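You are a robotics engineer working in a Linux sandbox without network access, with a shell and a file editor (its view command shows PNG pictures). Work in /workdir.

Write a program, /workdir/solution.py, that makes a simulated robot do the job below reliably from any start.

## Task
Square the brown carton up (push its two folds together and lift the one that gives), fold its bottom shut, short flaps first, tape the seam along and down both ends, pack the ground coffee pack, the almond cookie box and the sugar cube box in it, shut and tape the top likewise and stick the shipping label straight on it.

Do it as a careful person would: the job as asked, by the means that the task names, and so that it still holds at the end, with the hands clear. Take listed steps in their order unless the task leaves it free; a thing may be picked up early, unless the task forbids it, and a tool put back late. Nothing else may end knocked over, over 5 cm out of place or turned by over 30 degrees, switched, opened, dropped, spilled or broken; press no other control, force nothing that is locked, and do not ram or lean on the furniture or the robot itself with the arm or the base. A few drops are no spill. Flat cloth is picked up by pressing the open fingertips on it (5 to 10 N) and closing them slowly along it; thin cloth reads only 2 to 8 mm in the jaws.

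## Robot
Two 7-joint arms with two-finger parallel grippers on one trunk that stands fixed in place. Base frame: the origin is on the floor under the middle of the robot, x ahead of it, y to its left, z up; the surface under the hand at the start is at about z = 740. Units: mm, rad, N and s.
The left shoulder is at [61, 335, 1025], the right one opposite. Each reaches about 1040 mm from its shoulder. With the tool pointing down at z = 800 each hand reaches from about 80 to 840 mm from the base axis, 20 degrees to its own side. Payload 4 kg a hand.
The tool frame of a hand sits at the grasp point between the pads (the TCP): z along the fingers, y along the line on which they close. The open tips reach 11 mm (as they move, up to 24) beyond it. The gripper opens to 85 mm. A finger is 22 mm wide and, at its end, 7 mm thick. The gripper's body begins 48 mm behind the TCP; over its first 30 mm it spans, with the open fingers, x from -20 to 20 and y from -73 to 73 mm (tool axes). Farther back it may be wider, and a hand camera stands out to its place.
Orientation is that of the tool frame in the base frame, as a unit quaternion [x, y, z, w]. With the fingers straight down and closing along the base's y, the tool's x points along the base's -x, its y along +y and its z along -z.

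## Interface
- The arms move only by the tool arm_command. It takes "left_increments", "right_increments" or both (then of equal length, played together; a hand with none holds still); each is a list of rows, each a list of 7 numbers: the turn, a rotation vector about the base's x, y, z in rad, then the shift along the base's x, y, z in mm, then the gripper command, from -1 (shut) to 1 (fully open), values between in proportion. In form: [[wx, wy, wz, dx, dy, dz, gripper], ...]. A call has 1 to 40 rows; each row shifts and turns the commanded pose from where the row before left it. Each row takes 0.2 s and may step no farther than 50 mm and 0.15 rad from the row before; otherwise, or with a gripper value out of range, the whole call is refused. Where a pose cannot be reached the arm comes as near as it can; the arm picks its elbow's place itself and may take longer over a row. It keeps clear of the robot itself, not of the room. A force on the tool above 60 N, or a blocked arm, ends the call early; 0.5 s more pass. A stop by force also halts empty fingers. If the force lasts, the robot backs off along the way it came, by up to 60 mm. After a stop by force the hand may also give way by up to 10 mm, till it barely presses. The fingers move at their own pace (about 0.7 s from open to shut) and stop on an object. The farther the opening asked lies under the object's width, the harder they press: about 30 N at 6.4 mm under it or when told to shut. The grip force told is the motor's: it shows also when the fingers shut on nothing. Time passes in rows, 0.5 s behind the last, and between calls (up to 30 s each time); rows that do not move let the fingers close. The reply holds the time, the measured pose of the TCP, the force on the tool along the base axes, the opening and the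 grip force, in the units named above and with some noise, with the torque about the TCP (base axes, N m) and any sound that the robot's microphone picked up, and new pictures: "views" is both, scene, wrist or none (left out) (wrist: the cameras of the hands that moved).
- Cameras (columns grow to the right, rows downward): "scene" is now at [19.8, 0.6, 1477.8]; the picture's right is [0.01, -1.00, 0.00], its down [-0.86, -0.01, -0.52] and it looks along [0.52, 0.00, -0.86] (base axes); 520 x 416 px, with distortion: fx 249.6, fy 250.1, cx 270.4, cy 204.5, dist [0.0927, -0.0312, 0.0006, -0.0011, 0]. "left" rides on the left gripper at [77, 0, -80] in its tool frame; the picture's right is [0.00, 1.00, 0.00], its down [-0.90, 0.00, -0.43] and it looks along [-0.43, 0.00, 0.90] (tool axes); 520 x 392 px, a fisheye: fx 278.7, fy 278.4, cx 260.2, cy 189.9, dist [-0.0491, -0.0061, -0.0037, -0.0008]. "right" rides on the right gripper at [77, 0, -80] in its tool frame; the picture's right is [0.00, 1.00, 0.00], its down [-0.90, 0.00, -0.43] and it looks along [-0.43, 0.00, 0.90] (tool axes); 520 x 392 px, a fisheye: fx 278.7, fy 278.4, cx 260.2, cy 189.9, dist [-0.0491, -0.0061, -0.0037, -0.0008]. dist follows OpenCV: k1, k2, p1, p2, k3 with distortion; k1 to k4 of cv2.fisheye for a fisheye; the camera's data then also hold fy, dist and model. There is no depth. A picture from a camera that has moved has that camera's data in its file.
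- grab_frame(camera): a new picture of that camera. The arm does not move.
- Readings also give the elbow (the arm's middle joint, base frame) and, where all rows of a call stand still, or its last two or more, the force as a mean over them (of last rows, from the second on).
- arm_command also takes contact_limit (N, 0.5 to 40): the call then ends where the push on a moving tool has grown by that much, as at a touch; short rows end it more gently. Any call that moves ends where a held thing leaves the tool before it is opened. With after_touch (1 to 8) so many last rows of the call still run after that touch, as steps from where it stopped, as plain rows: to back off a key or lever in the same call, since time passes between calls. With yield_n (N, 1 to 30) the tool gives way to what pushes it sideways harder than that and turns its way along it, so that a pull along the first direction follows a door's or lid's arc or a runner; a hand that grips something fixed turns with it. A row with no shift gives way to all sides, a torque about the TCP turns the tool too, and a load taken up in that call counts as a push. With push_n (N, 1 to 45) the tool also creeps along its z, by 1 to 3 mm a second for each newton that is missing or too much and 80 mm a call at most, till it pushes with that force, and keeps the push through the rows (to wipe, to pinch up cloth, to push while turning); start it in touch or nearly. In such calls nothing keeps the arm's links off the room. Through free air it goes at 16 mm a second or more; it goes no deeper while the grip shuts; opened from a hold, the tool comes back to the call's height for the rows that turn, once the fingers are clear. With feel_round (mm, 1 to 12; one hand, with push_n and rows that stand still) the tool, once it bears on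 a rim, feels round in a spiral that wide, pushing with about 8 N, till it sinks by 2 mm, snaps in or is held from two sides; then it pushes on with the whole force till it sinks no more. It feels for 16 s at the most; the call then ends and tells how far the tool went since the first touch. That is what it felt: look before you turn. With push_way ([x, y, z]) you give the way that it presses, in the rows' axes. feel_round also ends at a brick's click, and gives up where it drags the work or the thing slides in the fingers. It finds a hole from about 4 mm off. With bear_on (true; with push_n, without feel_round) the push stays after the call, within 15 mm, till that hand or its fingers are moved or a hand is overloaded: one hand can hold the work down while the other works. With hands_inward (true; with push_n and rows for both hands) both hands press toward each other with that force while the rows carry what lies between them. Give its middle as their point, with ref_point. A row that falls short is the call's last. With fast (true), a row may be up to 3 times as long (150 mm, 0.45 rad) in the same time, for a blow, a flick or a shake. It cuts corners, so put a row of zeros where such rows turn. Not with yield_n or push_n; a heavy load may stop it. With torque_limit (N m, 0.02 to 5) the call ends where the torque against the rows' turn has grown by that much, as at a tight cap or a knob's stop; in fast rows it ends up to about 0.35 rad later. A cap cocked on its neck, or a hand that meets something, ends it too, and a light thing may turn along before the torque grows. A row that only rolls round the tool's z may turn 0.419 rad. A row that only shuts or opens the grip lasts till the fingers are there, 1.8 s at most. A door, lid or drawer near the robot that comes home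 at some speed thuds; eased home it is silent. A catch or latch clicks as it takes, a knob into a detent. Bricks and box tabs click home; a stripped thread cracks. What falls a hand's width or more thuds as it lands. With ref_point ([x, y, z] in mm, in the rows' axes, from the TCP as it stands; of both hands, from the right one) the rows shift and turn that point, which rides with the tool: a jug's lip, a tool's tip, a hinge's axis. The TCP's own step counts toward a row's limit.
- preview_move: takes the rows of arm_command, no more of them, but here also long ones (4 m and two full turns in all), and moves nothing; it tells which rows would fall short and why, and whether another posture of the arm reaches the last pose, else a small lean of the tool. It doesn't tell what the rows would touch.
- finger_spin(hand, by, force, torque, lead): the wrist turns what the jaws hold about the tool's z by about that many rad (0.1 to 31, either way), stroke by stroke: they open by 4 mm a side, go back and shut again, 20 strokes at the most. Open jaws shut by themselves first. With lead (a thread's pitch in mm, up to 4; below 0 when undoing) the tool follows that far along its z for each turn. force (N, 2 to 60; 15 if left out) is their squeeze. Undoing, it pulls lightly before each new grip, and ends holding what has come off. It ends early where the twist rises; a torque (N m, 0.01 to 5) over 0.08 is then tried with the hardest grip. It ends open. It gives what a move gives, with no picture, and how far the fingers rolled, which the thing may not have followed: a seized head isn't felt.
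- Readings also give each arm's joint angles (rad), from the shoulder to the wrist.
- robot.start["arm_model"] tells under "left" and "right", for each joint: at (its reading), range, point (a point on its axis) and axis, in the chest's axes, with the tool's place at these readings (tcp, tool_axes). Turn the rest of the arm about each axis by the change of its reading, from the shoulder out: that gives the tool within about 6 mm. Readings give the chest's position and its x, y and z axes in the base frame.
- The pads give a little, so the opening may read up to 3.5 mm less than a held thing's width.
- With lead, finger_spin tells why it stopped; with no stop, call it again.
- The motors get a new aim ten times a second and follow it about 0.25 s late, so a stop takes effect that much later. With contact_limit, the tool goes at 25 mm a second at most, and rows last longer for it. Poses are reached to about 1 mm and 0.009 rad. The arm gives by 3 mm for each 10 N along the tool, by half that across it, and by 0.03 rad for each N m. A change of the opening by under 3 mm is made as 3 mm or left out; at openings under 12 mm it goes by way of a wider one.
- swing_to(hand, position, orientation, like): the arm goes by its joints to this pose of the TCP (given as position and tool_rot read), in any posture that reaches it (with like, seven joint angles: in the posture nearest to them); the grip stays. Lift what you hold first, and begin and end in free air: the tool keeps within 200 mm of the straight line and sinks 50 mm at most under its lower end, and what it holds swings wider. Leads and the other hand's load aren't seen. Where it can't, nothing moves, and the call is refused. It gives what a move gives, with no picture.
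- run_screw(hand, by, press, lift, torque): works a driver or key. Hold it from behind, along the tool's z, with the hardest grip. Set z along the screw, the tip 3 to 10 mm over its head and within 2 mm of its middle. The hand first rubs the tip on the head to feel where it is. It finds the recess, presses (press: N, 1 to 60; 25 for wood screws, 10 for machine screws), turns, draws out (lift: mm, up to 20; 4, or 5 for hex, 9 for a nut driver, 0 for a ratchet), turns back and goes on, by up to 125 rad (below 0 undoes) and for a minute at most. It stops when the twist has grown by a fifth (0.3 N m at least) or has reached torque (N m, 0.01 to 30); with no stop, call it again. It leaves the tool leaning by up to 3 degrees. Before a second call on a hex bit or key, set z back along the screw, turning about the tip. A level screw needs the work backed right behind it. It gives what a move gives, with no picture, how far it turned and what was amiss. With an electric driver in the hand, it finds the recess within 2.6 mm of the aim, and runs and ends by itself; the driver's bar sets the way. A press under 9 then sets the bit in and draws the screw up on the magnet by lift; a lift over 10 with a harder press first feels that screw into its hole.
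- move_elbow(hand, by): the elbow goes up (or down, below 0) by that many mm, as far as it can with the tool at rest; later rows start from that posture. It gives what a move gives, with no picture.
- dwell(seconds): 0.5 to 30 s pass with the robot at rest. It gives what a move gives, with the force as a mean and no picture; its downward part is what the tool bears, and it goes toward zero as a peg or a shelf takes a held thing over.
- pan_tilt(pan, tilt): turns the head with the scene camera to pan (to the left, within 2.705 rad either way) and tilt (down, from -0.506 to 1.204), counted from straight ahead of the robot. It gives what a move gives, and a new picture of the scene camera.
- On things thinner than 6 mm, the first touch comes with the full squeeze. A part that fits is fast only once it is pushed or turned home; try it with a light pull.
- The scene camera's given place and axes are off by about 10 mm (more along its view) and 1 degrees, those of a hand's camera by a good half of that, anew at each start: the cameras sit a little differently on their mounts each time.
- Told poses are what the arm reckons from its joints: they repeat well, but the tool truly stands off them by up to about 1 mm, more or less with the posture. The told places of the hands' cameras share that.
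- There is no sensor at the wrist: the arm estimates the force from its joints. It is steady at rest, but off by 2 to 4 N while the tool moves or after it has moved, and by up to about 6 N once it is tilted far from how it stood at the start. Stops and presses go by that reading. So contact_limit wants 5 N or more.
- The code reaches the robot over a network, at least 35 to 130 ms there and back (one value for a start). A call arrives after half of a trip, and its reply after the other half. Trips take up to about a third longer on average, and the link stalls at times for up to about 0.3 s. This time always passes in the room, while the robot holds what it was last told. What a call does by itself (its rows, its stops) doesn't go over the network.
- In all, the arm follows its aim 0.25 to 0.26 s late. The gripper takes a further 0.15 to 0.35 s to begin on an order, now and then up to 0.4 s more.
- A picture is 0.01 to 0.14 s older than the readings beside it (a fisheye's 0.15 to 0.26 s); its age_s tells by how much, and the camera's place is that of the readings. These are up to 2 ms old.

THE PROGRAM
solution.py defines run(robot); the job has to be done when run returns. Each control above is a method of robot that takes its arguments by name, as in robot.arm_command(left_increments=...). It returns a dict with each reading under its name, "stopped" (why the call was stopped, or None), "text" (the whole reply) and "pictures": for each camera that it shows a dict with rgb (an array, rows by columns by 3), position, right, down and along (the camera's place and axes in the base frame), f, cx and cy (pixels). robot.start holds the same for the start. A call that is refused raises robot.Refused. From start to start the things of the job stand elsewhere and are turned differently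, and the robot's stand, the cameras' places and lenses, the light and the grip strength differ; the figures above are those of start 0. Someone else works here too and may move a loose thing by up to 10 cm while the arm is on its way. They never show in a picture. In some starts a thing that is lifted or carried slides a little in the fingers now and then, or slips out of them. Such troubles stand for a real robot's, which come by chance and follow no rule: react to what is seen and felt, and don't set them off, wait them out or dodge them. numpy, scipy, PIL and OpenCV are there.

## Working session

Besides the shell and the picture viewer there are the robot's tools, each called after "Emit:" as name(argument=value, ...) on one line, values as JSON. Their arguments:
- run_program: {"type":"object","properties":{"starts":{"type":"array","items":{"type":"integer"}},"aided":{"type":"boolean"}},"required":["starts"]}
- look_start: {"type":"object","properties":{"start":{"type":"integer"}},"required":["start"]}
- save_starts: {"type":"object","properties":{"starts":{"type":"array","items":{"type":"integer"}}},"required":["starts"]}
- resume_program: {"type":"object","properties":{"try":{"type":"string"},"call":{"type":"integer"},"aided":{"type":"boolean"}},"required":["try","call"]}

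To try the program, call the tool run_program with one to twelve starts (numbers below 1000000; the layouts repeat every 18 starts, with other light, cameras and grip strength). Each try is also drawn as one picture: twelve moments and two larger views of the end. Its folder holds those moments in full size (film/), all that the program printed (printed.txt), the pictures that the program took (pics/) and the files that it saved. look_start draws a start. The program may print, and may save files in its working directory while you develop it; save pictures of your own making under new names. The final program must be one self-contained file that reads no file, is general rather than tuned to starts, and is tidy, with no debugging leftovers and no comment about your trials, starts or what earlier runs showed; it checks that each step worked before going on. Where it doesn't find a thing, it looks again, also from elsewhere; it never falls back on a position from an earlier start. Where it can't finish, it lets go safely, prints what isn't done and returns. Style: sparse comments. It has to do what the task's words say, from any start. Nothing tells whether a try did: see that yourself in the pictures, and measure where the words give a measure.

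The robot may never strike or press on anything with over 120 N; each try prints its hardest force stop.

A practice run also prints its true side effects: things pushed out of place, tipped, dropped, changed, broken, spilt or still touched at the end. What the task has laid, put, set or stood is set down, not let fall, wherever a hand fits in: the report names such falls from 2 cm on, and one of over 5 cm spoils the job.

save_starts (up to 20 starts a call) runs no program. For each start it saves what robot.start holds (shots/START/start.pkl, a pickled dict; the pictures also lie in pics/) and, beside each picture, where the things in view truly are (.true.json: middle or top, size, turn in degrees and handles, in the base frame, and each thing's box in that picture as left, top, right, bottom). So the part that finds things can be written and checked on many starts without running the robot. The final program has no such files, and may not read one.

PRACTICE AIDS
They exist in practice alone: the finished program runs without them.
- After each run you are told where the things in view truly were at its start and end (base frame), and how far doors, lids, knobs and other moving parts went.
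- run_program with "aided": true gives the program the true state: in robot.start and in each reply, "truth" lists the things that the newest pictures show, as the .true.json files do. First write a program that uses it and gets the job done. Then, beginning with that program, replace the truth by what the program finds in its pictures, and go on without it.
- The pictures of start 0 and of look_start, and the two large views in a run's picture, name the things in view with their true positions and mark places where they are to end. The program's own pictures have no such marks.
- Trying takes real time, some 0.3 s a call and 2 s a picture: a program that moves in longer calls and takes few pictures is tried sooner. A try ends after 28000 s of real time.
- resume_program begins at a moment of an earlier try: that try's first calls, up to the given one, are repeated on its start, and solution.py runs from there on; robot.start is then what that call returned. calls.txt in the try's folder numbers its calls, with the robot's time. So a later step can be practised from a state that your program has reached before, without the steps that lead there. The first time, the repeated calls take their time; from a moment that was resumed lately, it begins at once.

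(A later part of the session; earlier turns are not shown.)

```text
truly, at the start (base frame, mm): brown carton middle [636.0, -215.0, 742.0], turned -79.0 degrees; ground coffee pack middle [421.0, 8.0, 760.0], turned -88.0 degrees; brown carton inside top [592.0, -224.0, 813.0], turned -79.0 degrees; almond cookie box middle [393.0, -197.0, 759.0], turned 33.0 degrees; sugar cube box middle [568.0, 13.0, 755.0], turned -75.0 degrees; shipping label middle [706.0, -26.0, 815.0], turned -90.0 degrees; red tape gun middle [531.0, -554.0, 769.0], turned 3.0 degrees; brown carton back bottom flap middle [578.0, -369.0, 751.0], turned to 0.0 degrees (shut 90.0, open 0.0); brown carton back wall middle [663.0, -352.0, 751.0], turned to 178.0 degrees (shut 90.0, open 0.0); brown carton front bottom flap middle [551.0, -232.0, 742.0], turned to 0.0 degrees (shut 90.0, open 0.0); brown carton left bottom flap middle [549.0, -201.0, 748.0], turned to 0.0 degrees (shut 90.0, open 0.0); brown carton back top flap middle [748.0, -336.0, 751.0], turned to 0.0 degrees (shut 90.0, open 0.0); brown carton left wall middle [630.0, -186.0, 748.0], turned to 2.0 degrees (shut 90.0, open 0.0); label feeder middle [736.0, -26.0, 777.0], turned -90.0 degrees; red napkin middle [702.0, 221.0, 748.0], its own corners [[672.0, 348.0, 741.0], [741.0, 166.0, 754.0], [719.0, 268.0, 755.0], [830.0, 215.0, 749.0]], 36% lying open; brown carton front top flap middle [721.0, -199.0, 742.0], turned to 0.0 degrees (shut 90.0, open 0.0)
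truly, at the end (base frame, mm): brown carton middle [463.0, -156.0, 792.0], turned 17.0 degrees; shipping label middle [477.0, -190.0, 845.0], turned -72.0 degrees; red tape gun middle [531.0, -557.0, 769.0], turned 4.0 degrees; brown carton back top flap middle [501.0, -257.0, 843.0], turned to 90.0 degrees (shut 90.0, open 0.0); brown carton left top flap middle [423.0, -241.0, 839.0], turned to 89.9 degrees (shut 90.0, open 0.0); brown carton back wall middle [511.0, -291.0, 792.0], turned to 92.7 degrees (shut 90.0, open 0.0); brown carton left wall middle [390.0, -253.0, 792.0], turned to 87.3 degrees (shut 90.0, open 0.0); brown carton front top flap middle [474.0, -190.0, 843.0], turned to 90.2 degrees (shut 90.0, open 0.0); brown carton right top flap middle [551.0, -206.0, 839.0], turned to 89.9 degrees (shut 90.0, open 0.0); brown carton right wall middle [585.0, -194.0, 792.0], turned to 87.3 degrees (shut 90.0, open 0.0); red napkin middle [702.0, 221.0, 748.0], its own corners [[672.0, 348.0, 741.0], [741.0, 166.0, 754.0], [719.0, 268.0, 755.0], [830.0, 215.0, 749.0]], 36% lying open
truly, parts that move: brown carton back bottom flap turns from 90 (shut) to 0 (open) degrees: 0 at the start, -42.6 to 90.3 on the way, 90 at the end; brown carton back wall turns from 90 (shut) to 0 (open) degrees: 178 at the start, 50.9 to 178 on the way, 92.7 at the end; brown carton front bottom flap turns from 90 (shut) to 0 (open) degrees: 0 at the start, -38.5 to 90.3 on the way, 90 at the end; brown carton left bottom flap turns from 90 (shut) to 0 (open) degrees: 0 at the start, 0 to 110.9 on the way, 89.7 at the end; brown carton back top flap turns from 90 (shut) to 0 (open) degrees: 0 at the start, -78.7 to 90.3 on the way, 90 at the end; brown carton left wall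 turns from 90 (shut) to 0 (open) degrees: 2 at the start, 2 to 129.1 on the way, 87.3 at the end; brown carton front top flap turns from 90 (shut) to 0 (open) degrees: 0 at the start, -77.1 to 90.3 on the way, 90.2 at the end; brown carton left top flap turns from 90 (shut) to 0 (open) degrees: 0 at the start, 0 to 108.9 on the way, 89.9 at the end

start 280: the program ran to its end; ended at 667 s after 307 calls; force stops 0; side effects: none; picture: runs/053_start280/film.png
truly, at the start (base frame, mm): brown carton middle [522.0, -122.0, 742.0], turned -4.0 degrees; ground coffee pack middle [367.0, 84.0, 760.0], turned 14.0 degrees; brown carton inside top [519.0, -166.0, 813.0], turned -4.0 degrees; almond cookie box middle [379.0, 203.0, 759.0], turned 20.0 degrees; sugar cube box middle [504.0, 125.0, 755.0], turned -86.0 degrees; shipping label middle [664.0, 120.0, 815.0], turned -97.0 degrees; brown carton left bottom flap middle [487.0, -202.0, 748.0], turned to 0.0 degrees (shut 90.0, open 0.0); brown carton front bottom flap middle [517.0, -208.0, 742.0], turned to 0.0 degrees (shut 90.0, open 0.0); brown carton left wall middle [492.0, -120.0, 748.0], turned to 2.0 degrees (shut 90.0, open 0.0); label feeder middle [694.0, 116.0, 777.0], turned -97.0 degrees; brown carton back bottom flap middle [656.0, -217.0, 751.0], turned to 0.0 degrees (shut 90.0, open 0.0); red tape gun middle [485.0, -419.0, 769.0], turned 26.0 degrees; brown carton left top flap middle [497.0, -38.0, 748.0], turned to 0.0 degrees (shut 90.0, open 0.0); brown carton back wall middle [662.0, -131.0, 751.0], turned to 178.0 degrees (shut 90.0, open 0.0); brown carton front top flap middle [528.0, -36.0, 742.0], turned to 0.0 degrees (shut 90.0, open 0.0); brown carton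 back top flap middle [667.0, -45.0, 751.0], turned to 0.0 degrees (shut 90.0, open 0.0)
truly, at the end (base frame, mm): brown carton middle [438.0, -113.0, 792.0], turned 27.0 degrees; shipping label middle [460.0, -140.0, 845.0], turned -62.0 degrees; red tape gun middle [486.0, -424.0, 769.0], turned 26.0 degrees; brown carton back top flap middle [492.0, -207.0, 843.0], turned to 89.8 degrees (shut 90.0, open 0.0); brown carton left top flap middle [414.0, -204.0, 839.0], turned to 89.7 degrees (shut 90.0, open 0.0); red napkin middle [652.0, 371.0, 747.0], its own corners [[622.0, 498.0, 741.0], [690.0, 316.0, 755.0], [669.0, 418.0, 755.0], [780.0, 365.0, 749.0]], 37% lying open; brown carton back wall middle [508.0, -238.0, 792.0], turned to 92.5 degrees (shut 90.0, open 0.0); brown carton left wall middle [383.0, -222.0, 792.0], turned to 87.5 degrees (shut 90.0, open 0.0); brown carton front top flap middle [454.0, -145.0, 843.0], turned to 90.0 degrees (shut 90.0, open 0.0); brown carton right top flap middle [533.0, -147.0, 839.0], turned to 89.7 degrees (shut 90.0, open 0.0)
truly, parts that move: brown carton left bottom flap turns from 90 (shut) to 0 (open) degrees: 0 at the start, 0 to 113.5 on the way, 89.7 at the end; brown carton front bottom flap turns from 90 (shut) to 0 (open) degrees: 0 at the start, -36.3 to 90.3 on the way, 90 at the end; brown carton left wall turns from 90 (shut) to 0 (open) degrees: 2 at the start, 2 to 129.3 on the way, 87.5 at the end; brown carton back bottom flap turns from 90 (shut) to 0 (open) degrees: 0 at the start, -45.4 to 90.3 on the way, 90 at the end; brown carton left top flap turns from 90 (shut) to 0 (open) degrees: 0 at the start, 0 to 107.6 on the way, 89.7 at the end; brown carton back wall turns from 90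 (shut) to 0 (open) degrees: 178 at the start, 50.7 to 178 on the way, 92.5 at the end; brown carton front top flap turns from 90 (shut) to 0 (open) degrees: 0 at the start, -78.6 to 90.3 on the way, 90 at the end; brown carton back top flap turns from 90 (shut) to 0 (open) degrees: 0 at the start, -75.3 to 90.3 on the way, 89.8 at the end

start 281: the program ran to its end; ended at 620 s after 301 calls; force stops 0; side effects: none; picture: runs/053_start281/film.png
truly, at the start (base frame, mm): brown carton middle [574.0, -126.0, 742.0], turned -91.0 degrees; ground coffee pack middle [442.0, 37.0, 760.0], turned -107.0 degrees; brown carton inside top [529.0, -126.0, 813.0], turned -91.0 degrees; almond cookie box middle [538.0, 148.0, 759.0], turned -180.0 degrees; sugar cube box middle [579.0, 28.0, 755.0], turned -16.0 degrees; shipping label middle [697.0, 99.0, 815.0], turned -104.0 degrees; brown carton back bottom flap middle [485.0, -265.0, 751.0], turned to 0.0 degrees (shut 90.0, open 0.0); brown carton back wall middle [571.0, -266.0, 751.0], turned to 178.0 degrees (shut 90.0, open 0.0); label feeder middle [726.0, 92.0, 777.0], turned -104.0 degrees; brown carton back top flap middle [658.0, -268.0, 751.0], turned to 0.0 degrees (shut 90.0, open 0.0); brown carton front bottom flap middle [488.0, -125.0, 742.0], turned to 0.0 degrees (shut 90.0, open 0.0); red napkin middle [703.0, 321.0, 748.0], its own corners [[672.0, 448.0, 741.0], [741.0, 266.0, 754.0], [719.0, 368.0, 755.0], [830.0, 315.0, 749.0]], 36% lying open; brown carton left bottom flap middle [492.0, -95.0, 748.0], turned to 0.0 degrees (shut 90.0, open 0.0); brown carton left wall middle [575.0, -96.0, 748.0], turned to 2.0 degrees (shut 90.0, open 0.0); brown carton front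 top flap middle [660.0, -128.0, 742.0], turned to 0.0 degrees (shut 90.0, open 0.0); carton leaflet middle [820.0, -266.0, 873.0], turned -92.0 degrees
truly, at the end (base frame, mm): brown carton middle [466.0, -146.0, 792.0], turned 15.0 degrees; shipping label middle [479.0, -179.0, 845.0], turned -74.0 degrees; red tape gun middle [511.0, -539.0, 769.0], turned 5.0 degrees; brown carton back top flap middle [500.0, -249.0, 843.0], turned to 90.0 degrees (shut 90.0, open 0.0); brown carton back wall middle [509.0, -283.0, 792.0], turned to 92.5 degrees (shut 90.0, open 0.0); brown carton left top flap middle [423.0, -230.0, 839.0], turned to 89.9 degrees (shut 90.0, open 0.0); brown carton left wall middle [389.0, -241.0, 792.0], turned to 87.5 degrees (shut 90.0, open 0.0); brown carton right top flap middle [552.0, -199.0, 839.0], turned to 89.9 degrees (shut 90.0, open 0.0); brown carton front top flap middle [475.0, -180.0, 843.0], turned to 90.2 degrees (shut 90.0, open 0.0); red napkin middle [702.0, 320.0, 747.0], its own corners [[672.0, 448.0, 741.0], [742.0, 264.0, 755.0], [719.0, 368.0, 755.0], [830.0, 315.0, 749.0]], 37% lying open; brown carton right wall middle [586.0, -188.0, 792.0], turned to 87.5 degrees (shut 90.0, open 0.0)
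truly, parts that move: brown carton back bottom flap turns from 90 (shut) to 0 (open) degrees: 0 at the start, -29.6 to 90.3 on the way, 90 at the end; brown carton back wall turns from 90 (shut) to 0 (open) degrees: 178 at the start, 51.2 to 178 on the way, 92.5 at the end; brown carton back top flap turns from 90 (shut) to 0 (open) degrees: 0 at the start, -79.7 to 90.3 on the way, 90 at the end; brown carton front bottom flap turns from 90 (shut) to 0 (open) degrees: 0 at the start, -49.4 to 90.3 on the way, 90 at the end; brown carton left bottom flap turns from 90 (shut) to 0 (open) degrees: 0 at the start, 0 to 113.3 on the way, 89.7 at the end; brown carton left wall turns from 90 (shut) to 0 (open) degrees: 2 at the start, 2 to 128.8 on the way, 87.5 at the end; brown carton front top flap turns from 90 (shut) to 0 (open) degrees: 0 at the start, -73.6 to 90.3 on the way, 90.2 at the end; brown carton right bottom flap turns from 90 (shut) to 0 (open) degrees: -0 at the start, -0 to 110.1 on the way, 89.7 at the end

start 282: the program ran to its end; ended at 715 s after 351 calls; force stops 0; side effects: none; picture: runs/053_start282/film.png
truly, at the start (base frame, mm): brown carton middle [568.0, -253.0, 742.0], turned -89.0 degrees; ground coffee pack middle [437.0, -29.0, 760.0], turned 3.0 degrees; brown carton inside top [523.0, -254.0, 813.0], turned -89.0 degrees; almond cookie box middle [451.0, 82.0, 759.0], turned 110.0 degrees; sugar cube box middle [579.0, -66.0, 755.0], turned -154.0 degrees; shipping label middle [688.0, -61.0, 815.0], turned -90.0 degrees; brown carton left bottom flap middle [484.0, -225.0, 748.0], turned to 0.0 degrees (shut 90.0, open 0.0); brown carton front bottom flap middle [481.0, -255.0, 742.0], turned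 to 0.0 degrees (shut 90.0, open 0.0); brown carton back bottom flap middle [484.0, -395.0, 751.0], turned to 0.0 degrees (shut 90.0, open 0.0); brown carton left wall middle [567.0, -223.0, 748.0], turned to 2.0 degrees (shut 90.0, open 0.0); brown carton back wall middle [571.0, -393.0, 751.0], turned to 178.0 degrees (shut 90.0, open 0.0); label feeder middle [718.0, -61.0, 777.0], turned -90.0 degrees; brown carton left top flap middle [649.0, -221.0, 748.0], turned to 0.0 degrees (shut 90.0, open 0.0); brown carton front top flap middle [654.0, -251.0, 742.0], turned to 0.0 degrees (shut 90.0, open 0.0); brown carton back top flap middle [657.0, -391.0, 751.0], turned to 0.0 degrees (shut 90.0, open 0.0); red napkin middle [702.0, 221.0, 748.0], its own corners [[672.0, 348.0, 741.0], [741.0, 166.0, 754.0], [719.0, 268.0, 755.0], [830.0, 215.0, 749.0]], 36% lying open
truly, at the end (base frame, mm): brown carton middle [467.0, -146.0, 792.0], turned 18.0 degrees; shipping label middle [482.0, -180.0, 845.0], turned -72.0 degrees; red tape gun middle [513.0, -591.0, 769.0], turned 1.0 degrees; brown carton back top flap middle [505.0, -247.0, 843.0], turned to 90.0 degrees (shut 90.0, open 0.0); brown carton left top flap middle [428.0, -232.0, 839.0], turned to 89.9 degrees (shut 90.0, open 0.0); brown carton back wall middle [516.0, -281.0, 792.0], turned to 92.5 degrees (shut 90.0, open 0.0); brown carton left wall middle [394.0, -245.0, 792.0], turned to 87.5 degrees (shut 90.0, open 0.0); brown carton front top flap middle [478.0, -180.0, 843.0], turned to 90.2 degrees (shut 90.0, open 0.0); brown carton right top flap middle [555.0, -195.0, 839.0], turned to 89.9 degrees (shut 90.0, open 0.0); red napkin middle [702.0, 221.0, 748.0], its own corners [[672.0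, 348.0, 741.0], [741.0, 166.0, 754.0], [719.0, 268.0, 755.0], [830.0, 215.0, 749.0]], 36% lying open; brown carton right wall middle [588.0, -183.0, 792.0], turned to 87.5 degrees (shut 90.0, open 0.0); carton leaflet middle [824.0, -424.0, 873.0], turned -88.0 degrees
truly, parts that move: brown carton left bottom flap turns from 90 (shut) to 0 (open) degrees: 0 at the start, 0 to 113.2 on the way, 89.7 at the end; brown carton front bottom flap turns from 90 (shut) to 0 (open) degrees: 0 at the start, -27 to 90.3 on the way, 90 at the end; brown carton back bottom flap turns from 90 (shut) to 0 (open) degrees: 0 at the start, -51.1 to 90.3 on the way, 90 at the end; brown carton left wall turns from 90 (shut) to 0 (open) degrees: 2 at the start, 2 to 128.6 on the way, 87.5 at the end; brown carton back wall turns from 90 (shut) to 0 (open) degrees: 178 at the start, 51.4 to 178 on the way, 92.5 at the end; brown carton left top flap turns from 90 (shut) to 0 (open) degrees: 0 at the start, 0 to 106.4 on the way, 89.9 at the end; brown carton front top flap turns from 90 (shut) to 0 (open) degrees: 0 at the start, -77.2 to 90.3 on the way, 90.2 at the end; brown carton back top flap turns from 90 (shut) to 0 (open) degrees: 0 at the start, -77.2 to 90.3 on the way, 90 at the end

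start 286: the program ran to its end; ended at 679 s after 318 calls; force stops 0; side effects: none; picture: runs/053_start286/film.png
truly, at the start (base frame, mm): brown carton middle [450.0, -195.0, 742.0], turned -90.0 degrees; ground coffee pack middle [385.0, -15.0, 760.0], turned 2.0 degrees; brown carton inside top [405.0, -195.0, 813.0], turned -90.0 degrees; almond cookie box middle [519.0, -40.0, 759.0], turned 159.0 degrees; sugar cube box middle [519.0, 96.0, 755.0], turned 44.0 degrees; shipping label middle [625.0, 25.0, 815.0], turned -90.0 degrees; brown carton back top flap middle [536.0, -335.0, 751.0], turned to 0.0 degrees (shut 90.0, open 0.0); brown carton back wall middle [450.0, -335.0, 751.0], turned to 178.0 degrees (shut 90.0, open 0.0); brown carton back bottom flap middle [364.0, -335.0, 751.0], turned to 0.0 degrees (shut 90.0, open 0.0); brown carton front top flap middle [536.0, -195.0, 742.0], turned to 0.0 degrees (shut 90.0, open 0.0); red tape gun middle [494.0, -568.0, 769.0], turned 5.0 degrees; label feeder middle [655.0, 25.0, 777.0], turned -90.0 degrees; brown carton left top flap middle [532.0, -165.0, 748.0], turned to 0.0 degrees (shut 90.0, open 0.0); brown carton left wall middle [450.0, -165.0, 748.0], turned to 2.0 degrees (shut 90.0, open 0.0); brown carton front bottom flap middle [364.0, -195.0, 742.0], turned to 0.0 degrees (shut 90.0, open 0.0); red napkin middle [653.0, 271.0, 748.0], its own corners [[622.0, 398.0, 741.0], [691.0, 216.0, 754.0], [669.0, 318.0, 755.0], [780.0, 265.0, 749.0]], 36% lying open
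truly, at the end (base frame, mm): brown carton middle [487.0, -163.0, 792.0], turned 13.0 degrees; shipping label middle [498.0, -196.0, 845.0], turned -76.0 degrees; red tape gun middle [494.0, -570.0, 769.0], turned 4.0 degrees; brown carton back top flap middle [518.0, -266.0, 843.0], turned to 89.9 degrees (shut 90.0, open 0.0); brown carton left top flap middle [442.0, -246.0, 839.0], turned to 89.8 degrees (shut 90.0, open 0.0); brown carton back wall middle [526.0, -301.0, 792.0], turned to 92.5 degrees (shut 90.0, open 0.0); brown carton left wall middle [407.0, -256.0, 792.0], turned to 87.5 degrees (shut 90.0, open 0.0); brown carton front top flap middle [495.0, -198.0, 843.0], turned to 90.1 degrees (shut 90.0, open 0.0); brown carton right top flap middle [571.0, -218.0, 839.0], turned to 89.8 degrees (shut 90.0, open 0.0); red napkin middle [653.0, 271.0, 748.0], its own corners [[622.0, 398.0, 741.0], [691.0, 216.0, 754.0], [669.0, 318.0, 755.0], [780.0, 265.0, 749.0]], 36% lying open; brown carton right wall middle [605.0, -208.0, 792.0], turned to 87.5 degrees (shut 90.0, open 0.0)
truly, parts that move: brown carton back top flap turns from 90 (shut) to 0 (open) degrees: 0 at the start, -79.1 to 90.3 on the way, 89.9 at the end; brown carton back wall turns from 90 (shut) to 0 (open) degrees: 178 at the start, 50.9 to 178 on the way, 92.5 at the end; brown carton back bottom flap turns from 90 (shut) to 0 (open) degrees: 0 at the start, -36.2 to 90.3 on the way, 90 at the end; brown carton front top flap turns from 90 (shut) to 0 (open) degrees: 0 at the start, -74.8 to 90.3 on the way, 90.1 at the end; brown carton left top flap turns from 90 (shut) to 0 (open) degrees: 0 at the start, 0 to 108.3 on the way, 89.8 at the end; brown carton left wall turns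 from 90 (shut) to 0 (open) degrees: 2 at the start, 2 to 129.1 on the way, 87.5 at the end; brown carton front bottom flap turns from 90 (shut) to 0 (open) degrees: 0 at the start, -44.5 to 90.3 on the way, 90 at the end; brown carton left bottom flap turns from 90 (shut) to 0 (open) degrees: 0 at the start, 0 to 109.6 on the way, 89.7 at the end

start 287: the program ran to its end; ended at 702 s after 346 calls; force stops 0; side effects: none; picture: runs/053_start287/film.png
truly, at the start (base frame, mm): brown carton middle [429.0, -206.0, 742.0], turned -78.0 degrees; ground coffee pack middle [367.0, -19.0, 760.0], turned 30.0 degrees; brown carton inside top [386.0, -215.0, 813.0], turned -78.0 degrees; almond cookie box middle [366.0, 93.0, 759.0], turned -13.0 degrees; sugar cube box middle [514.0, 24.0, 755.0], turned -113.0 degrees; shipping label middle [653.0, 36.0, 815.0], turned -88.0 degrees; brown carton back top flap middle [542.0, -325.0, 751.0], turned to 0.0 degrees (shut 90.0, open 0.0); brown carton back wall middle [458.0, -343.0, 751.0], turned to 178.0 degrees (shut 90.0, open 0.0); red tape gun middle [532.0, -533.0, 769.0], turned 13.0 degrees; brown carton back bottom flap middle [373.0, -360.0, 751.0], turned to 0.0 degrees (shut 90.0, open 0.0); brown carton front top flap middle [514.0, -188.0, 742.0], turned to 0.0 degrees (shut 90.0, open 0.0); brown carton left top flap middle [504.0, -159.0, 748.0], turned to 0.0 degrees (shut 90.0, open 0.0); brown carton left wall middle [423.0, -176.0, 748.0], turned to 2.0 degrees (shut 90.0, open 0.0); brown carton front bottom flap middle [345.0, -223.0, 742.0], turned to 0.0 degrees (shut 90.0, open 0.0); brown carton left bottom flap middle [343.0, -193.0, 748.0], turned to 0.0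 degrees (shut 90.0, open 0.0); label feeder middle [683.0, 37.0, 777.0], turned -88.0 degrees
truly, at the end (base frame, mm): brown carton middle [478.0, -155.0, 792.0], turned 15.0 degrees; shipping label middle [492.0, -189.0, 845.0], turned -75.0 degrees; red tape gun middle [533.0, -534.0, 769.0], turned 13.0 degrees; brown carton back top flap middle [512.0, -257.0, 843.0], turned to 90.0 degrees (shut 90.0, open 0.0); brown carton left top flap middle [436.0, -239.0, 839.0], turned to 89.8 degrees (shut 90.0, open 0.0); brown carton back wall middle [522.0, -291.0, 792.0], turned to 92.6 degrees (shut 90.0, open 0.0); brown carton left wall middle [402.0, -250.0, 792.0], turned to 87.4 degrees (shut 90.0, open 0.0); brown carton front top flap middle [487.0, -189.0, 843.0], turned to 90.1 degrees (shut 90.0, open 0.0); brown carton right top flap middle [564.0, -207.0, 839.0], turned to 89.8 degrees (shut 90.0, open 0.0); red napkin middle [652.0, 271.0, 748.0], its own corners [[622.0, 398.0, 741.0], [691.0, 216.0, 754.0], [669.0, 318.0, 755.0], [780.0, 265.0, 749.0]], 36% lying open; brown carton right wall middle [598.0, -196.0, 792.0], turned to 87.4 degrees (shut 90.0, open 0.0)
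truly, parts that move: brown carton back top flap turns from 90 (shut) to 0 (open) degrees: 0 at the start, -79.8 to 90.3 on the way, 90 at the end; brown carton back wall turns from 90 (shut) to 0 (open) degrees: 178 at the start, 51.2 to 178 on the way, 92.6 at the end; brown carton back bottom flap turns from 90 (shut) to 0 (open) degrees: 0 at the start, -40.3 to 90.3 on the way, 90 at the end; brown carton front top flap turns from 90 (shut) to 0 (open) degrees: 0 at the start, -75.4 to 90.3 on the way, 90.1 at the end; brown carton left top flap turns from 90 (shut) to 0 (open) degrees: 0 at the start, 0 to 107.3 on the way, 89.8 at the end; brown carton left wall turns from 90 (shut) to 0 (open) degrees: 2 at the start, 2 to 128.8 on the way, 87.4 at the end; brown carton front bottom flap turns from 90 (shut) to 0 (open) degrees: 0 at the start, -41.1 to 90.3 on the way, 90 at the end; brown carton left bottom flap turns from 90 (shut) to 0 (open) degrees: 0 at the start, 0 to 112.8 on the way, 89.7 at the end
```

```bash
cd /workdir; ls runs | tail -15; grep -il "FAILED\|NO RIP" runs/053_*/log.txt; for d in runs/053_*; do echo "== $d"; grep -i "FAILED\|NO RIP\|taped\|broken" $d/log.txt | cut -c1-160; cat $d/printed.txt | head -5 | cut -c1-200; done
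```

```text
052_start0
052_start1
052_start2
053_start270
053_start271
053_start272
053_start273
053_start274
053_start276
053_start278
053_start280
053_start281
053_start282
053_start286
053_start287
runs/053_start272/log.txt
runs/053_start282/log.txt
== runs/053_start270
#132 taped:1652 t=297 |l 430,60,1032 F0,1,1 w85 |r 456,-219,1059 F0,-0,-1 w85
   taped [0.29 0.51 0.61]
#265 taped:1652 t=572 |l 430,45,1000 F0,0,-1 w85 |r 425,-230,991 F1,-0,-1 w85
   taped [0.17 0.49 0.61]
== runs/053_start271
#133 taped:1652 t=302 |l 430,53,1030 F1,1,0 w85 |r 452,-226,1057 F-0,-1,-0 w85
   taped [0.41 0.52 0.59]
#269 taped:1652 t=597 |l 429,10,1001 F2,-1,0 w85 |r 478,-270,992 F0,-1,0 w85
   taped [0.33 0.5  0.62]
== runs/053_start272
   NO RIP
#146 taped:1652 t=312 |l 362,-15,1031 F1,1,1 w85 |r 326,-378,1001 F0,-0,-1 w55
#147 taped:1652 t=314 |l 430,131,1031 F-0,0,-0 w85 |r 326,-378,1001 F-0,-0,-0 w55
#148 taped:1652 t=317 |l 429,131,1031 F0,-0,-1 w85 |r 413,-158,1058 F-1,-0,-0 w85
#149 taped:1652 t=318 |l 429,131,1031 F0,-0,-1 w85 |r 413,-158,1057 F-1,-1,0 w85
#150 taped:1652 t=319 |l 429,131,1031 F0,-1,-0 w85 |r 413,-158,1057 F0,0,-0 w85
   taped [0.48 0.59 0.63]
#293 taped:1652 t=614 |l 430,134,999 F-1,-1,-1 w85 |r 417,-155,992 F-2,-0,0 w85
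   taped [0.44 0.56 0.62]
#304 taped:1652 t=632 |l 455,-33,1090 F0,0,0 w60 |r 482,-343,1000 F-0,2,-1 w60
#305 taped:1652 t=641 |l 430,82,1090 F0,-0,-1 w60 |r 482,-343,1000 F-1,1,-1 w60
#306 taped:1652 t=644 |l 430,82,1090 F-0,-0,-0 w60 |r 434,-191,1000 F1,-0,0 w85
#307 taped:1652 t=645 |l 430,82,1000 F-1,-0,0 w85 |r 434,-192,991 F-1,1,0 w85
   taped [0.32 0.49 0.6 ]
== runs/053_start273
#149 taped:1652 t=349 |l 430,52,1032 F-1,1,1 w85 |r 456,-227,1057 F-0,1,0 w85
   taped [0.38 0.53 0.59]
#287 taped:1652 t=638 |l 429,72,1000 F-1,0,-0 w85 |r 444,-209,993 F-1,1,2 w85
   taped [0.33 0.51 0.59]
== runs/053_start274
#131 taped:1652 t=298 |l 430,57,1031 F1,0,1 w85 |r 458,-223,1057 F-0,2,1 w85
   taped [0.18 0.5  0.65]
#270 taped:1652 t=573 |l 430,61,1000 F1,2,1 w85 |r 455,-222,992 F-1,0,1 w85
   taped [0.2  0.49 0.66]
== runs/053_start276
#135 taped:1652 t=302 |l 429,54,1032 F-2,-0,-2 w85 |r 490,-223,1058 F1,2,-0 w85
   taped [0.22 0.5  0.6 ]
#286 taped:1652 t=608 |l 430,80,1000 F-0,-0,-2 w85 |r 483,-200,992 F1,3,-1 w85
   taped [0.35 0.51 0.57]
== runs/053_start278
#149 taped:1652 t=328 |l 430,53,1030 F1,0,1 w85 |r 457,-228,1058 F0,0,1 w85
   taped [0.4  0.44 0.48]
#282 taped:1652 t=598 |l 430,43,1000 F0,1,-2 w85 |r 454,-235,992 F3,0,1 w85
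   taped [0.44 0.46 0.48]
== runs/053_start280
#130 taped:1652 t=311 |l 431,66,1031 F-1,0,2 w85 |r 450,-215,1056 F-0,-1,-0 w85
   taped [0.17 0.48 0.59]
#261 taped:1652 t=583 |l 430,94,999 F0,-0,2 w85 |r 445,-191,991 F1,-0,-0 w85
   taped [0.16 0.46 0.6 ]
== runs/053_start281
#125 taped:1652 t=283 |l 430,52,1031 F1,0,-1 w85 |r 451,-227,1056 F1,1,-0 w85
   taped [0.27 0.5  0.58]
#258 taped:1652 t=549 |l 430,54,1000 F1,-1,-0 w85 |r 454,-224,991 F-1,0,-0 w85
   taped [0.22 0.47 0.57]
== runs/053_start282
#166 taped:1652 t=358 |l 430,63,1032 F-1,-1,-2 w85 |r 449,-215,1058 F2,2,0 w85
   taped [0.34 0.46 0.49]
   NO RIP
#305 taped:1652 t=634 |l 430,57,999 F1,-0,-2 w85 |r 458,-224,991 F1,1,2 w85
   taped [0.3  0.48 0.52]
== runs/053_start286
#131 taped:1652 t=300 |l 430,39,1030 F1,2,1 w85 |r 488,-238,1058 F2,-4,-1 w85
   taped [0.43 0.48 0.5 ]
#275 taped:1652 t=603 |l 430,36,1000 F0,2,1 w85 |r 474,-243,992 F-1,-2,-0 w85
   taped [0.44 0.48 0.49]
== runs/053_start287
#155 taped:1652 t=332 |l 430,51,1031 F1,1,1 w85 |r 454,-228,1058 F-0,1,1 w85
   taped [0.41 0.6  0.65]
#300 taped:1652 t=618 |l 429,44,999 F2,1,1 w85 |r 468,-234,991 F0,-1,0 w85
   taped [0.52 0.6  0.64]
```

```bash
cd /workdir; cat mk.py; wc -l src/*; cat tmp/zoom.py; cat tmp/near.py
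```

```text
"""mk.py [truth|final] [until=K] [resume=RUN:STAGE] [nopeek] -> solution.py"""
import sys,re,glob,py_compile,pickle,base64
a=sys.argv[1:]; opt=dict(x.split('=') for x in a if '=' in x)
files=sorted(glob.glob('/workdir/src/[0-9]*.py'))
if 'truth' in a: files=[f for f in files if '44_eyes' not in f]
if 'final' in a: files=[f for f in files if '05_dbg' not in f and '45_truth' not in f]
parts=[open(f).read() for f in files]
if 'truth' not in a: parts=[p.split('\n\nclass Eyes:\n    """Stand-in')[0] for p in parts]
s=''.join(parts)
if 'final' in a: s=''.join(l for l in s.splitlines(True) if not re.search(r'\bdbg\w*\(',l))
r=None
if 'resume' in opt:
    run,k=opt['resume'].split(':'); r=open(f'/workdir/runs/{run}/stage{k}.txt').read(); print('resume at call',pickle.loads(base64.b64decode(r))['calls'])
s=s.replace('RESUME, UNTIL, PEEK = None, 99, True','RESUME, UNTIL, PEEK = %r, %s, %s'%(r,opt.get('until',99),'nopeek' not in a))
s=s.replace('INSPECT = False','INSPECT = %s'%('inspect' in a)).replace('KNOWN, START = None','KNOWN, START = '+open('/workdir/tmp/known.json').read())
out=opt.get('out','/workdir/solution.py'); open(out,'w').write(s); py_compile.compile(out,doraise=True); print(s.count('\n'),'lines')
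   145 src/00_base.py
   197 src/05_dbg.py
    85 src/10_arm.py
   159 src/20_bot.py
    65 src/30_shapes.py
   153 src/40_cam.py
   135 src/42_looks.py
   126 src/44_eyes.py
    61 src/45_truth.py
   202 src/50_paths.py
   164 src/60_plan.py
   667 src/70_job.py
  2159 total
import sys,json,glob,cv2,numpy as np
ims=[]
for run in sys.argv[1:]:
    pics=sorted(p for p in glob.glob(f'/workdir/runs/{run}/pics/*.png') if not p.split('/')[-1].startswith('000'))
    seen=[json.loads(l) for l in open(f'/workdir/runs/{run}/seen.jsonl')]
    ps=[p for d,p in zip(seen,pics) if d['tag']=='peek inspect']
    row=[]
    for p in ps[0:4:2]:
        im=cv2.imread(p)[120:215,185:305]
        im=np.clip(im.astype(float)*1.5,0,255).astype(np.uint8)
        im=cv2.resize(im,None,fx=2,fy=2,interpolation=cv2.INTER_CUBIC); cv2.putText(im,run[4:],(2,14),0,0.5,(0,0,255),1); row.append(im)
    while len(row)<2: row.append(np.zeros((190,240,3),np.uint8))
    ims.append(np.hstack(row))
while len(ims)%3: ims.append(ims[0]*0)
cv2.imwrite('/workdir/tmp/m.png',np.vstack([np.hstack(ims[i:i+3]) for i in range(0,len(ims),3)]))
import re,sys,glob
for r in sorted(glob.glob(sys.argv[1])):
    L=[l for l in open(r+'/log.txt').read().split('\n') if not l.startswith('        q ')]
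    st=None; out=''; on=False; d=''
    for i,l in enumerate(L):
        m=re.match(r'== (\d+)',l)
        if m: st=m[1]
        if 'gun droop' in l: d=l.split()[2]
        m=re.match(r'#\d+ (\w+):',l)
        if not m: continue
        if m[1]=='tape_near_end' and not on: on=True; out=''
        if on:
            if m[1] in('lower_gun','return_gun','tape','peer'): 
                print(r[5:].replace('start',''),st,'d',d,out); on=False; continue
            h=re.search(r'heard=([a-z, ]+)',l); h=''.join(w.strip()[0] for w in h[1].split(',') if w.strip()) if h else ''
            ro=[x for x in L[i+1:i+3] if x.startswith('   roller')]
            ro=ro[0].split() if ro else None
            if m[1]=='lay_strip': out+=' L'+h
            else: out+=' %s(%s)%s'%(m[1][0] if m[1]!='tape_near_end' else 'n', '%.0f,%.0f'%(float(ro[1]),float(ro[3])-(176 if st=='4' else 110)) if ro else '',h.upper())
```

```bash
cd /workdir; python3 tmp/near.py 'runs/053_*'; grep -v "^        q " runs/053_start272/log.txt | grep -n -B14 -A24 "NO RIP" | cut -c1-170
```

```text
053_270 4 d 35.5  n(-118,-5) b(-116,-10) b(-114,-11) b(-114,-12)R t(-112,-45)R n(-112,-44) n(-112,-44)S L L L
053_270 9 d 35.2  n(-118,-7) b(-116,-10) b(-114,-12)R t(-113,-46)R n(-112,-45) n(-114,-45)S L L L
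053_271 4 d 9.2  n(-117,-5) b(-116,-11)R b(-114,-11) t(-112,-46)R n(-112,-46) n(-112,-46)S L L L
053_271 9 d -0.2  n(-120,-8) b(-116,-8) b(-116,-9) t(-116,-47)RR n(-115,-46) n(-116,-47)S L L L
053_272 4 d 22.5  n(-120,-6) b(-116,-9) b(-116,-10) t(-115,-46) t(-121,-9) b(-121,-9) b(-118,-8) b(-116,-9) b(-115,-10) t(-114,-47)R n(-114,-46) n(-114,-47)S L L L L
053_272 9 d 39.0  n(-118,-6) b(-118,-12)R t(-117,-46)R n(-117,-46) n(-118,-45)S L L L
053_273 4 d 35.7  n(-117,-5) b(-115,-10) b(-114,-11)R t(-112,-47)R n(-111,-46) n(-113,-46)S L L L
053_273 9 d 36.6  n(-120,-8) b(-115,-7) b(-114,-9)R t(-113,-46)R n(-112,-45) n(-114,-45)S L L L
053_274 4 d 3.3  n(-117,-5) b(-117,-11) b(-116,-12)R t(-115,-46)R n(-114,-45) n(-114,-45)S L L L
053_274 9 d -0.0  n(-119,-8) b(-116,-10) b(-115,-11)R t(-114,-46)R n(-113,-46) n(-115,-45)S L L L
053_276 4 d 2.6  n(-118,-6) b(-115,-10) b(-114,-10) b(-113,-11)R t(-112,-47)R n(-111,-46) n(-111,-46)S L L L
053_276 9 d 4.7  n(-119,-8) b(-115,-10) b(-114,-10) b(-114,-12)R t(-113,-45)R n(-112,-45) n(-113,-45)S L L L
053_278 4 d 35.6  n(-118,-8) b(-115,-10) b(-114,-11) b(-113,-11) b(-112,-11)R t(-111,-46)R n(-109,-45) n(-110,-45)S L L L
053_278 9 d 35.5  n(-118,-6) b(-114,-10) b(-113,-11) b(-112,-12) b(-111,-12)R t(-110,-46)R n(-110,-46)S L L L
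053_280 4 d 13.2  n(-118,-5) b(-116,-10) b(-114,-10)R t(-113,-46)R n(-112,-46) n(-113,-45)S L L L
053_280 9 d 3.8  n(-118,-6) b(-116,-9) b(-115,-10)R t(-113,-47)R n(-112,-47) n(-113,-46)S L L L
053_281 4 d 36.5  n(-117,-5) b(-114,-10) b(-111,-10) b(-110,-10)R b(-108,-11) t(-106,-46)R n(-105,-44) n(-106,-45)S L L L
053_281 9 d 36.5  n(-120,-12) b(-117,-9) b(-113,-7) b(-112,-9) b(-112,-9) b(-111,-9)R t(-109,-46)R n(-108,-44)S L L L
053_282 4 d 35.4  n(-116,-6) b(-113,-9) b(-111,-10) b(-109,-11)R b(-107,-11) t(-105,-46)R n(-104,-44) n(-105,-45)S L L L
053_282 9 d 36.4  n(-120,-5) b(-115,-9) b(-113,-10) b(-112,-10) b(-112,-11) t(-110,-46) t(-117,-10) b(-116,-10) b(-113,-9) b(-110,-10) b(-110,-11) t(-108,-47)R n(-106,-46)S L L L
053_286 4 d 3.9  n(-118,-9) b(-116,-10) b(-114,-11)R t(-114,-46)R n(-113,-45) n(-114,-44)S L L L
053_286 9 d 1.6  n(-120,-8) b(-117,-11) b(-117,-11) t(-116,-47)R n(-115,-46) n(-116,-46)S L L L
053_287 4 d -0.5  n(-117,-5)R b(-116,-11)R b(-114,-11) t(-114,-47)R n(-113,-46) n(-114,-46)S L L L
053_287 9 d 3.7  n(-117,-5) b(-116,-10) b(-116,-11)R t(-115,-45)R n(-114,-45) n(-115,-45)S L L L
169-#119 lay_strip:1886 t=259 |l 406,-82,947 F1,1,0 w85 |r 496,-100,1128 F-0,2,6 w22
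170-#120 lay_strip:1887 t=261 |l 406,-84,926 F-1,4,27 w86 |r 497,-100,1128 F1,2,6 w22
171-   gun droop 22.5 q 0.97 [-59.6 -18.4  -4.2] TRUE 22.0 [-59.2 -18.1  -4.9]
172-#122 lay_strip:1890 t=270 |l 406,-85,926 F-0,3,26 w86 |r 239,-265,1062 F1,1,0 w22 heard=rip, rip, rip, rip, rip
173-#123 lay_strip:1890 t=272 |l 406,-85,926 F-0,3,26 w86 |r 232,-269,1059 F1,1,-0 w22
174-   roller -96.2 -0.6 183.0 lean -56.8  aim -96.0 179.1  F [ 1.1  0.6 -0.3]
175-#124 tape_near_end:1864 t=275 |l 407,-85,926 F-0,2,26 w86 |r 214,-280,1049 F-1,1,-6 w22
176-   roller -120.0 -1.1 170.3 lean -55.8  aim -118.0 170.0  F [-0.   1.1 -6. ]
177-#125 bear:1832 t=276 |l 407,-85,926 F-0,2,26 w86 |r 218,-278,1046 F-2,1,-5 w22
178-   roller -116.3 -1.0 166.9 lean -55.6  aim -114.0 166.7  F [-0.9  1.7 -5.3]
179-#126 bear:1832 t=277 |l 407,-85,926 F-0,2,26 w86 |r 218,-277,1046 F-2,1,-6 w22
180-   roller -116.1 -0.8 165.9 lean -55.4  aim -112.5 166.7  F [-1.6  1.7 -5.6]
181-#127 tail:1844 t=280 |l 407,-85,926 F-0,2,26 w86 |r 219,-277,1010 F-1,-1,-5 w22
182-   roller -115.2 -0.5 129.6 lean -55.2  aim -111.0 130.7  F [-1.1  0.1 -5.1]
183:   NO RIP
184-#128 tail:1848 t=282 |l 407,-85,926 F-0,2,26 w86 |r 214,-281,1045 F-1,2,-5 w22
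185-   roller -120.7 -1.3 166.6 lean -55.9  aim -119.1 166.7  F [-0.1  2.3 -5.4]
186-#129 bear:1832 t=283 |l 407,-85,926 F-0,2,26 w86 |r 213,-281,1046 F-2,2,-5 w22
187-   roller -121.1 -1.0 167.1 lean -55.9  aim -119.1 166.7  F [-0.3  2.5 -5. ]
188-#130 bear:1832 t=284 |l 407,-85,926 F-0,2,26 w86 |r 216,-279,1046 F-1,2,-5 w22
189-   roller -117.8 -1.2 167.7 lean -55.8  aim -116.1 166.7  F [-0.1  2.1 -4.9]
190-#131 bear:1832 t=285 |l 407,-85,926 F-0,2,26 w86 |r 218,-278,1046 F-1,1,-5 w22
191-   roller -115.5 -1.4 167.0 lean -55.8  aim -113.1 166.7  F [-0.3  0.8 -4.9]
192-#132 bear:1832 t=286 |l 407,-85,926 F-0,2,26 w86 |r 219,-277,1046 F-3,-0,-4 w22
193-   roller -115.1 -1.3 166.1 lean -55.4  aim -111.6 166.7  F [-2.2  1.3 -4.4]
194-#133 tail:1844 t=289 |l 407,-85,926 F0,2,26 w86 |r 221,-276,1010 F-4,-2,-5 w22 heard=rip
195-   roller -114.4 -0.5 128.6 lean -54.8  aim -108.6 130.5  F [-4.5  1.  -5.2]
196-#134 tape_near_end:1868 t=291 |l 407,-85,926 F0,2,25 w86 |r 241,-263,1032 F-3,0,-4 w22
197-   roller -114.1 -0.2 129.7 lean -46.0  aim -108.6 130.5  F [-2.8  2.1 -4.5]
198-#135 tape_near_end:1868 t=293 |l 407,-85,926 F0,2,25 w86 |r 253,-255,1042 F-3,-1,-6 w22 heard=snap
199-   roller -114.4 -0.6 129.4 lean -40.9  aim -108.6 130.5  F [-3.   0.6 -5.8]
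200-#136 lay_strip:1892 t=294 |l 407,-85,926 F-0,2,26 w86 |r 242,-263,1049 F-0,0,-5 w22
201-   roller -137.4 -0.0 131.2 lean -37.8  aim -135.0 130.0  F [-0.3  0.5 -4.7]
202-#137 lay_strip:1894 t=296 |l 407,-85,926 F-0,2,26 w86 |r 416,-354,1132 F-1,2,-6 w22
203-   roller -81.2 -170.9 196.9 lean -25.0  aim -80.0 196.0  F [ 0.1  1.8 -5.6]
204-#138 lay_strip:1895 t=297 |l 380,-40,989 F-0,0,2 w85 |r 416,-354,1132 F-1,1,-6 w22 STOP row 3 (left hand): the held thing left the tool; the commanded pose is now the
205-#139 lay_strip:1895 t=298 |l 362,-15,1031 F1,-1,-0 w85 |r 416,-354,1132 F-0,1,-5 w22
206-#140 lower_gun:1795 t=301 |l 363,-15,1031 F1,-0,0 w85 |r 325,-378,1018 F-1,-0,-5 w22
207-#141 lower_gun:1796 t=303 |l 362,-15,1031 F2,1,-1 w85 |r 326,-378,866 F-0,0,-2 w22
```

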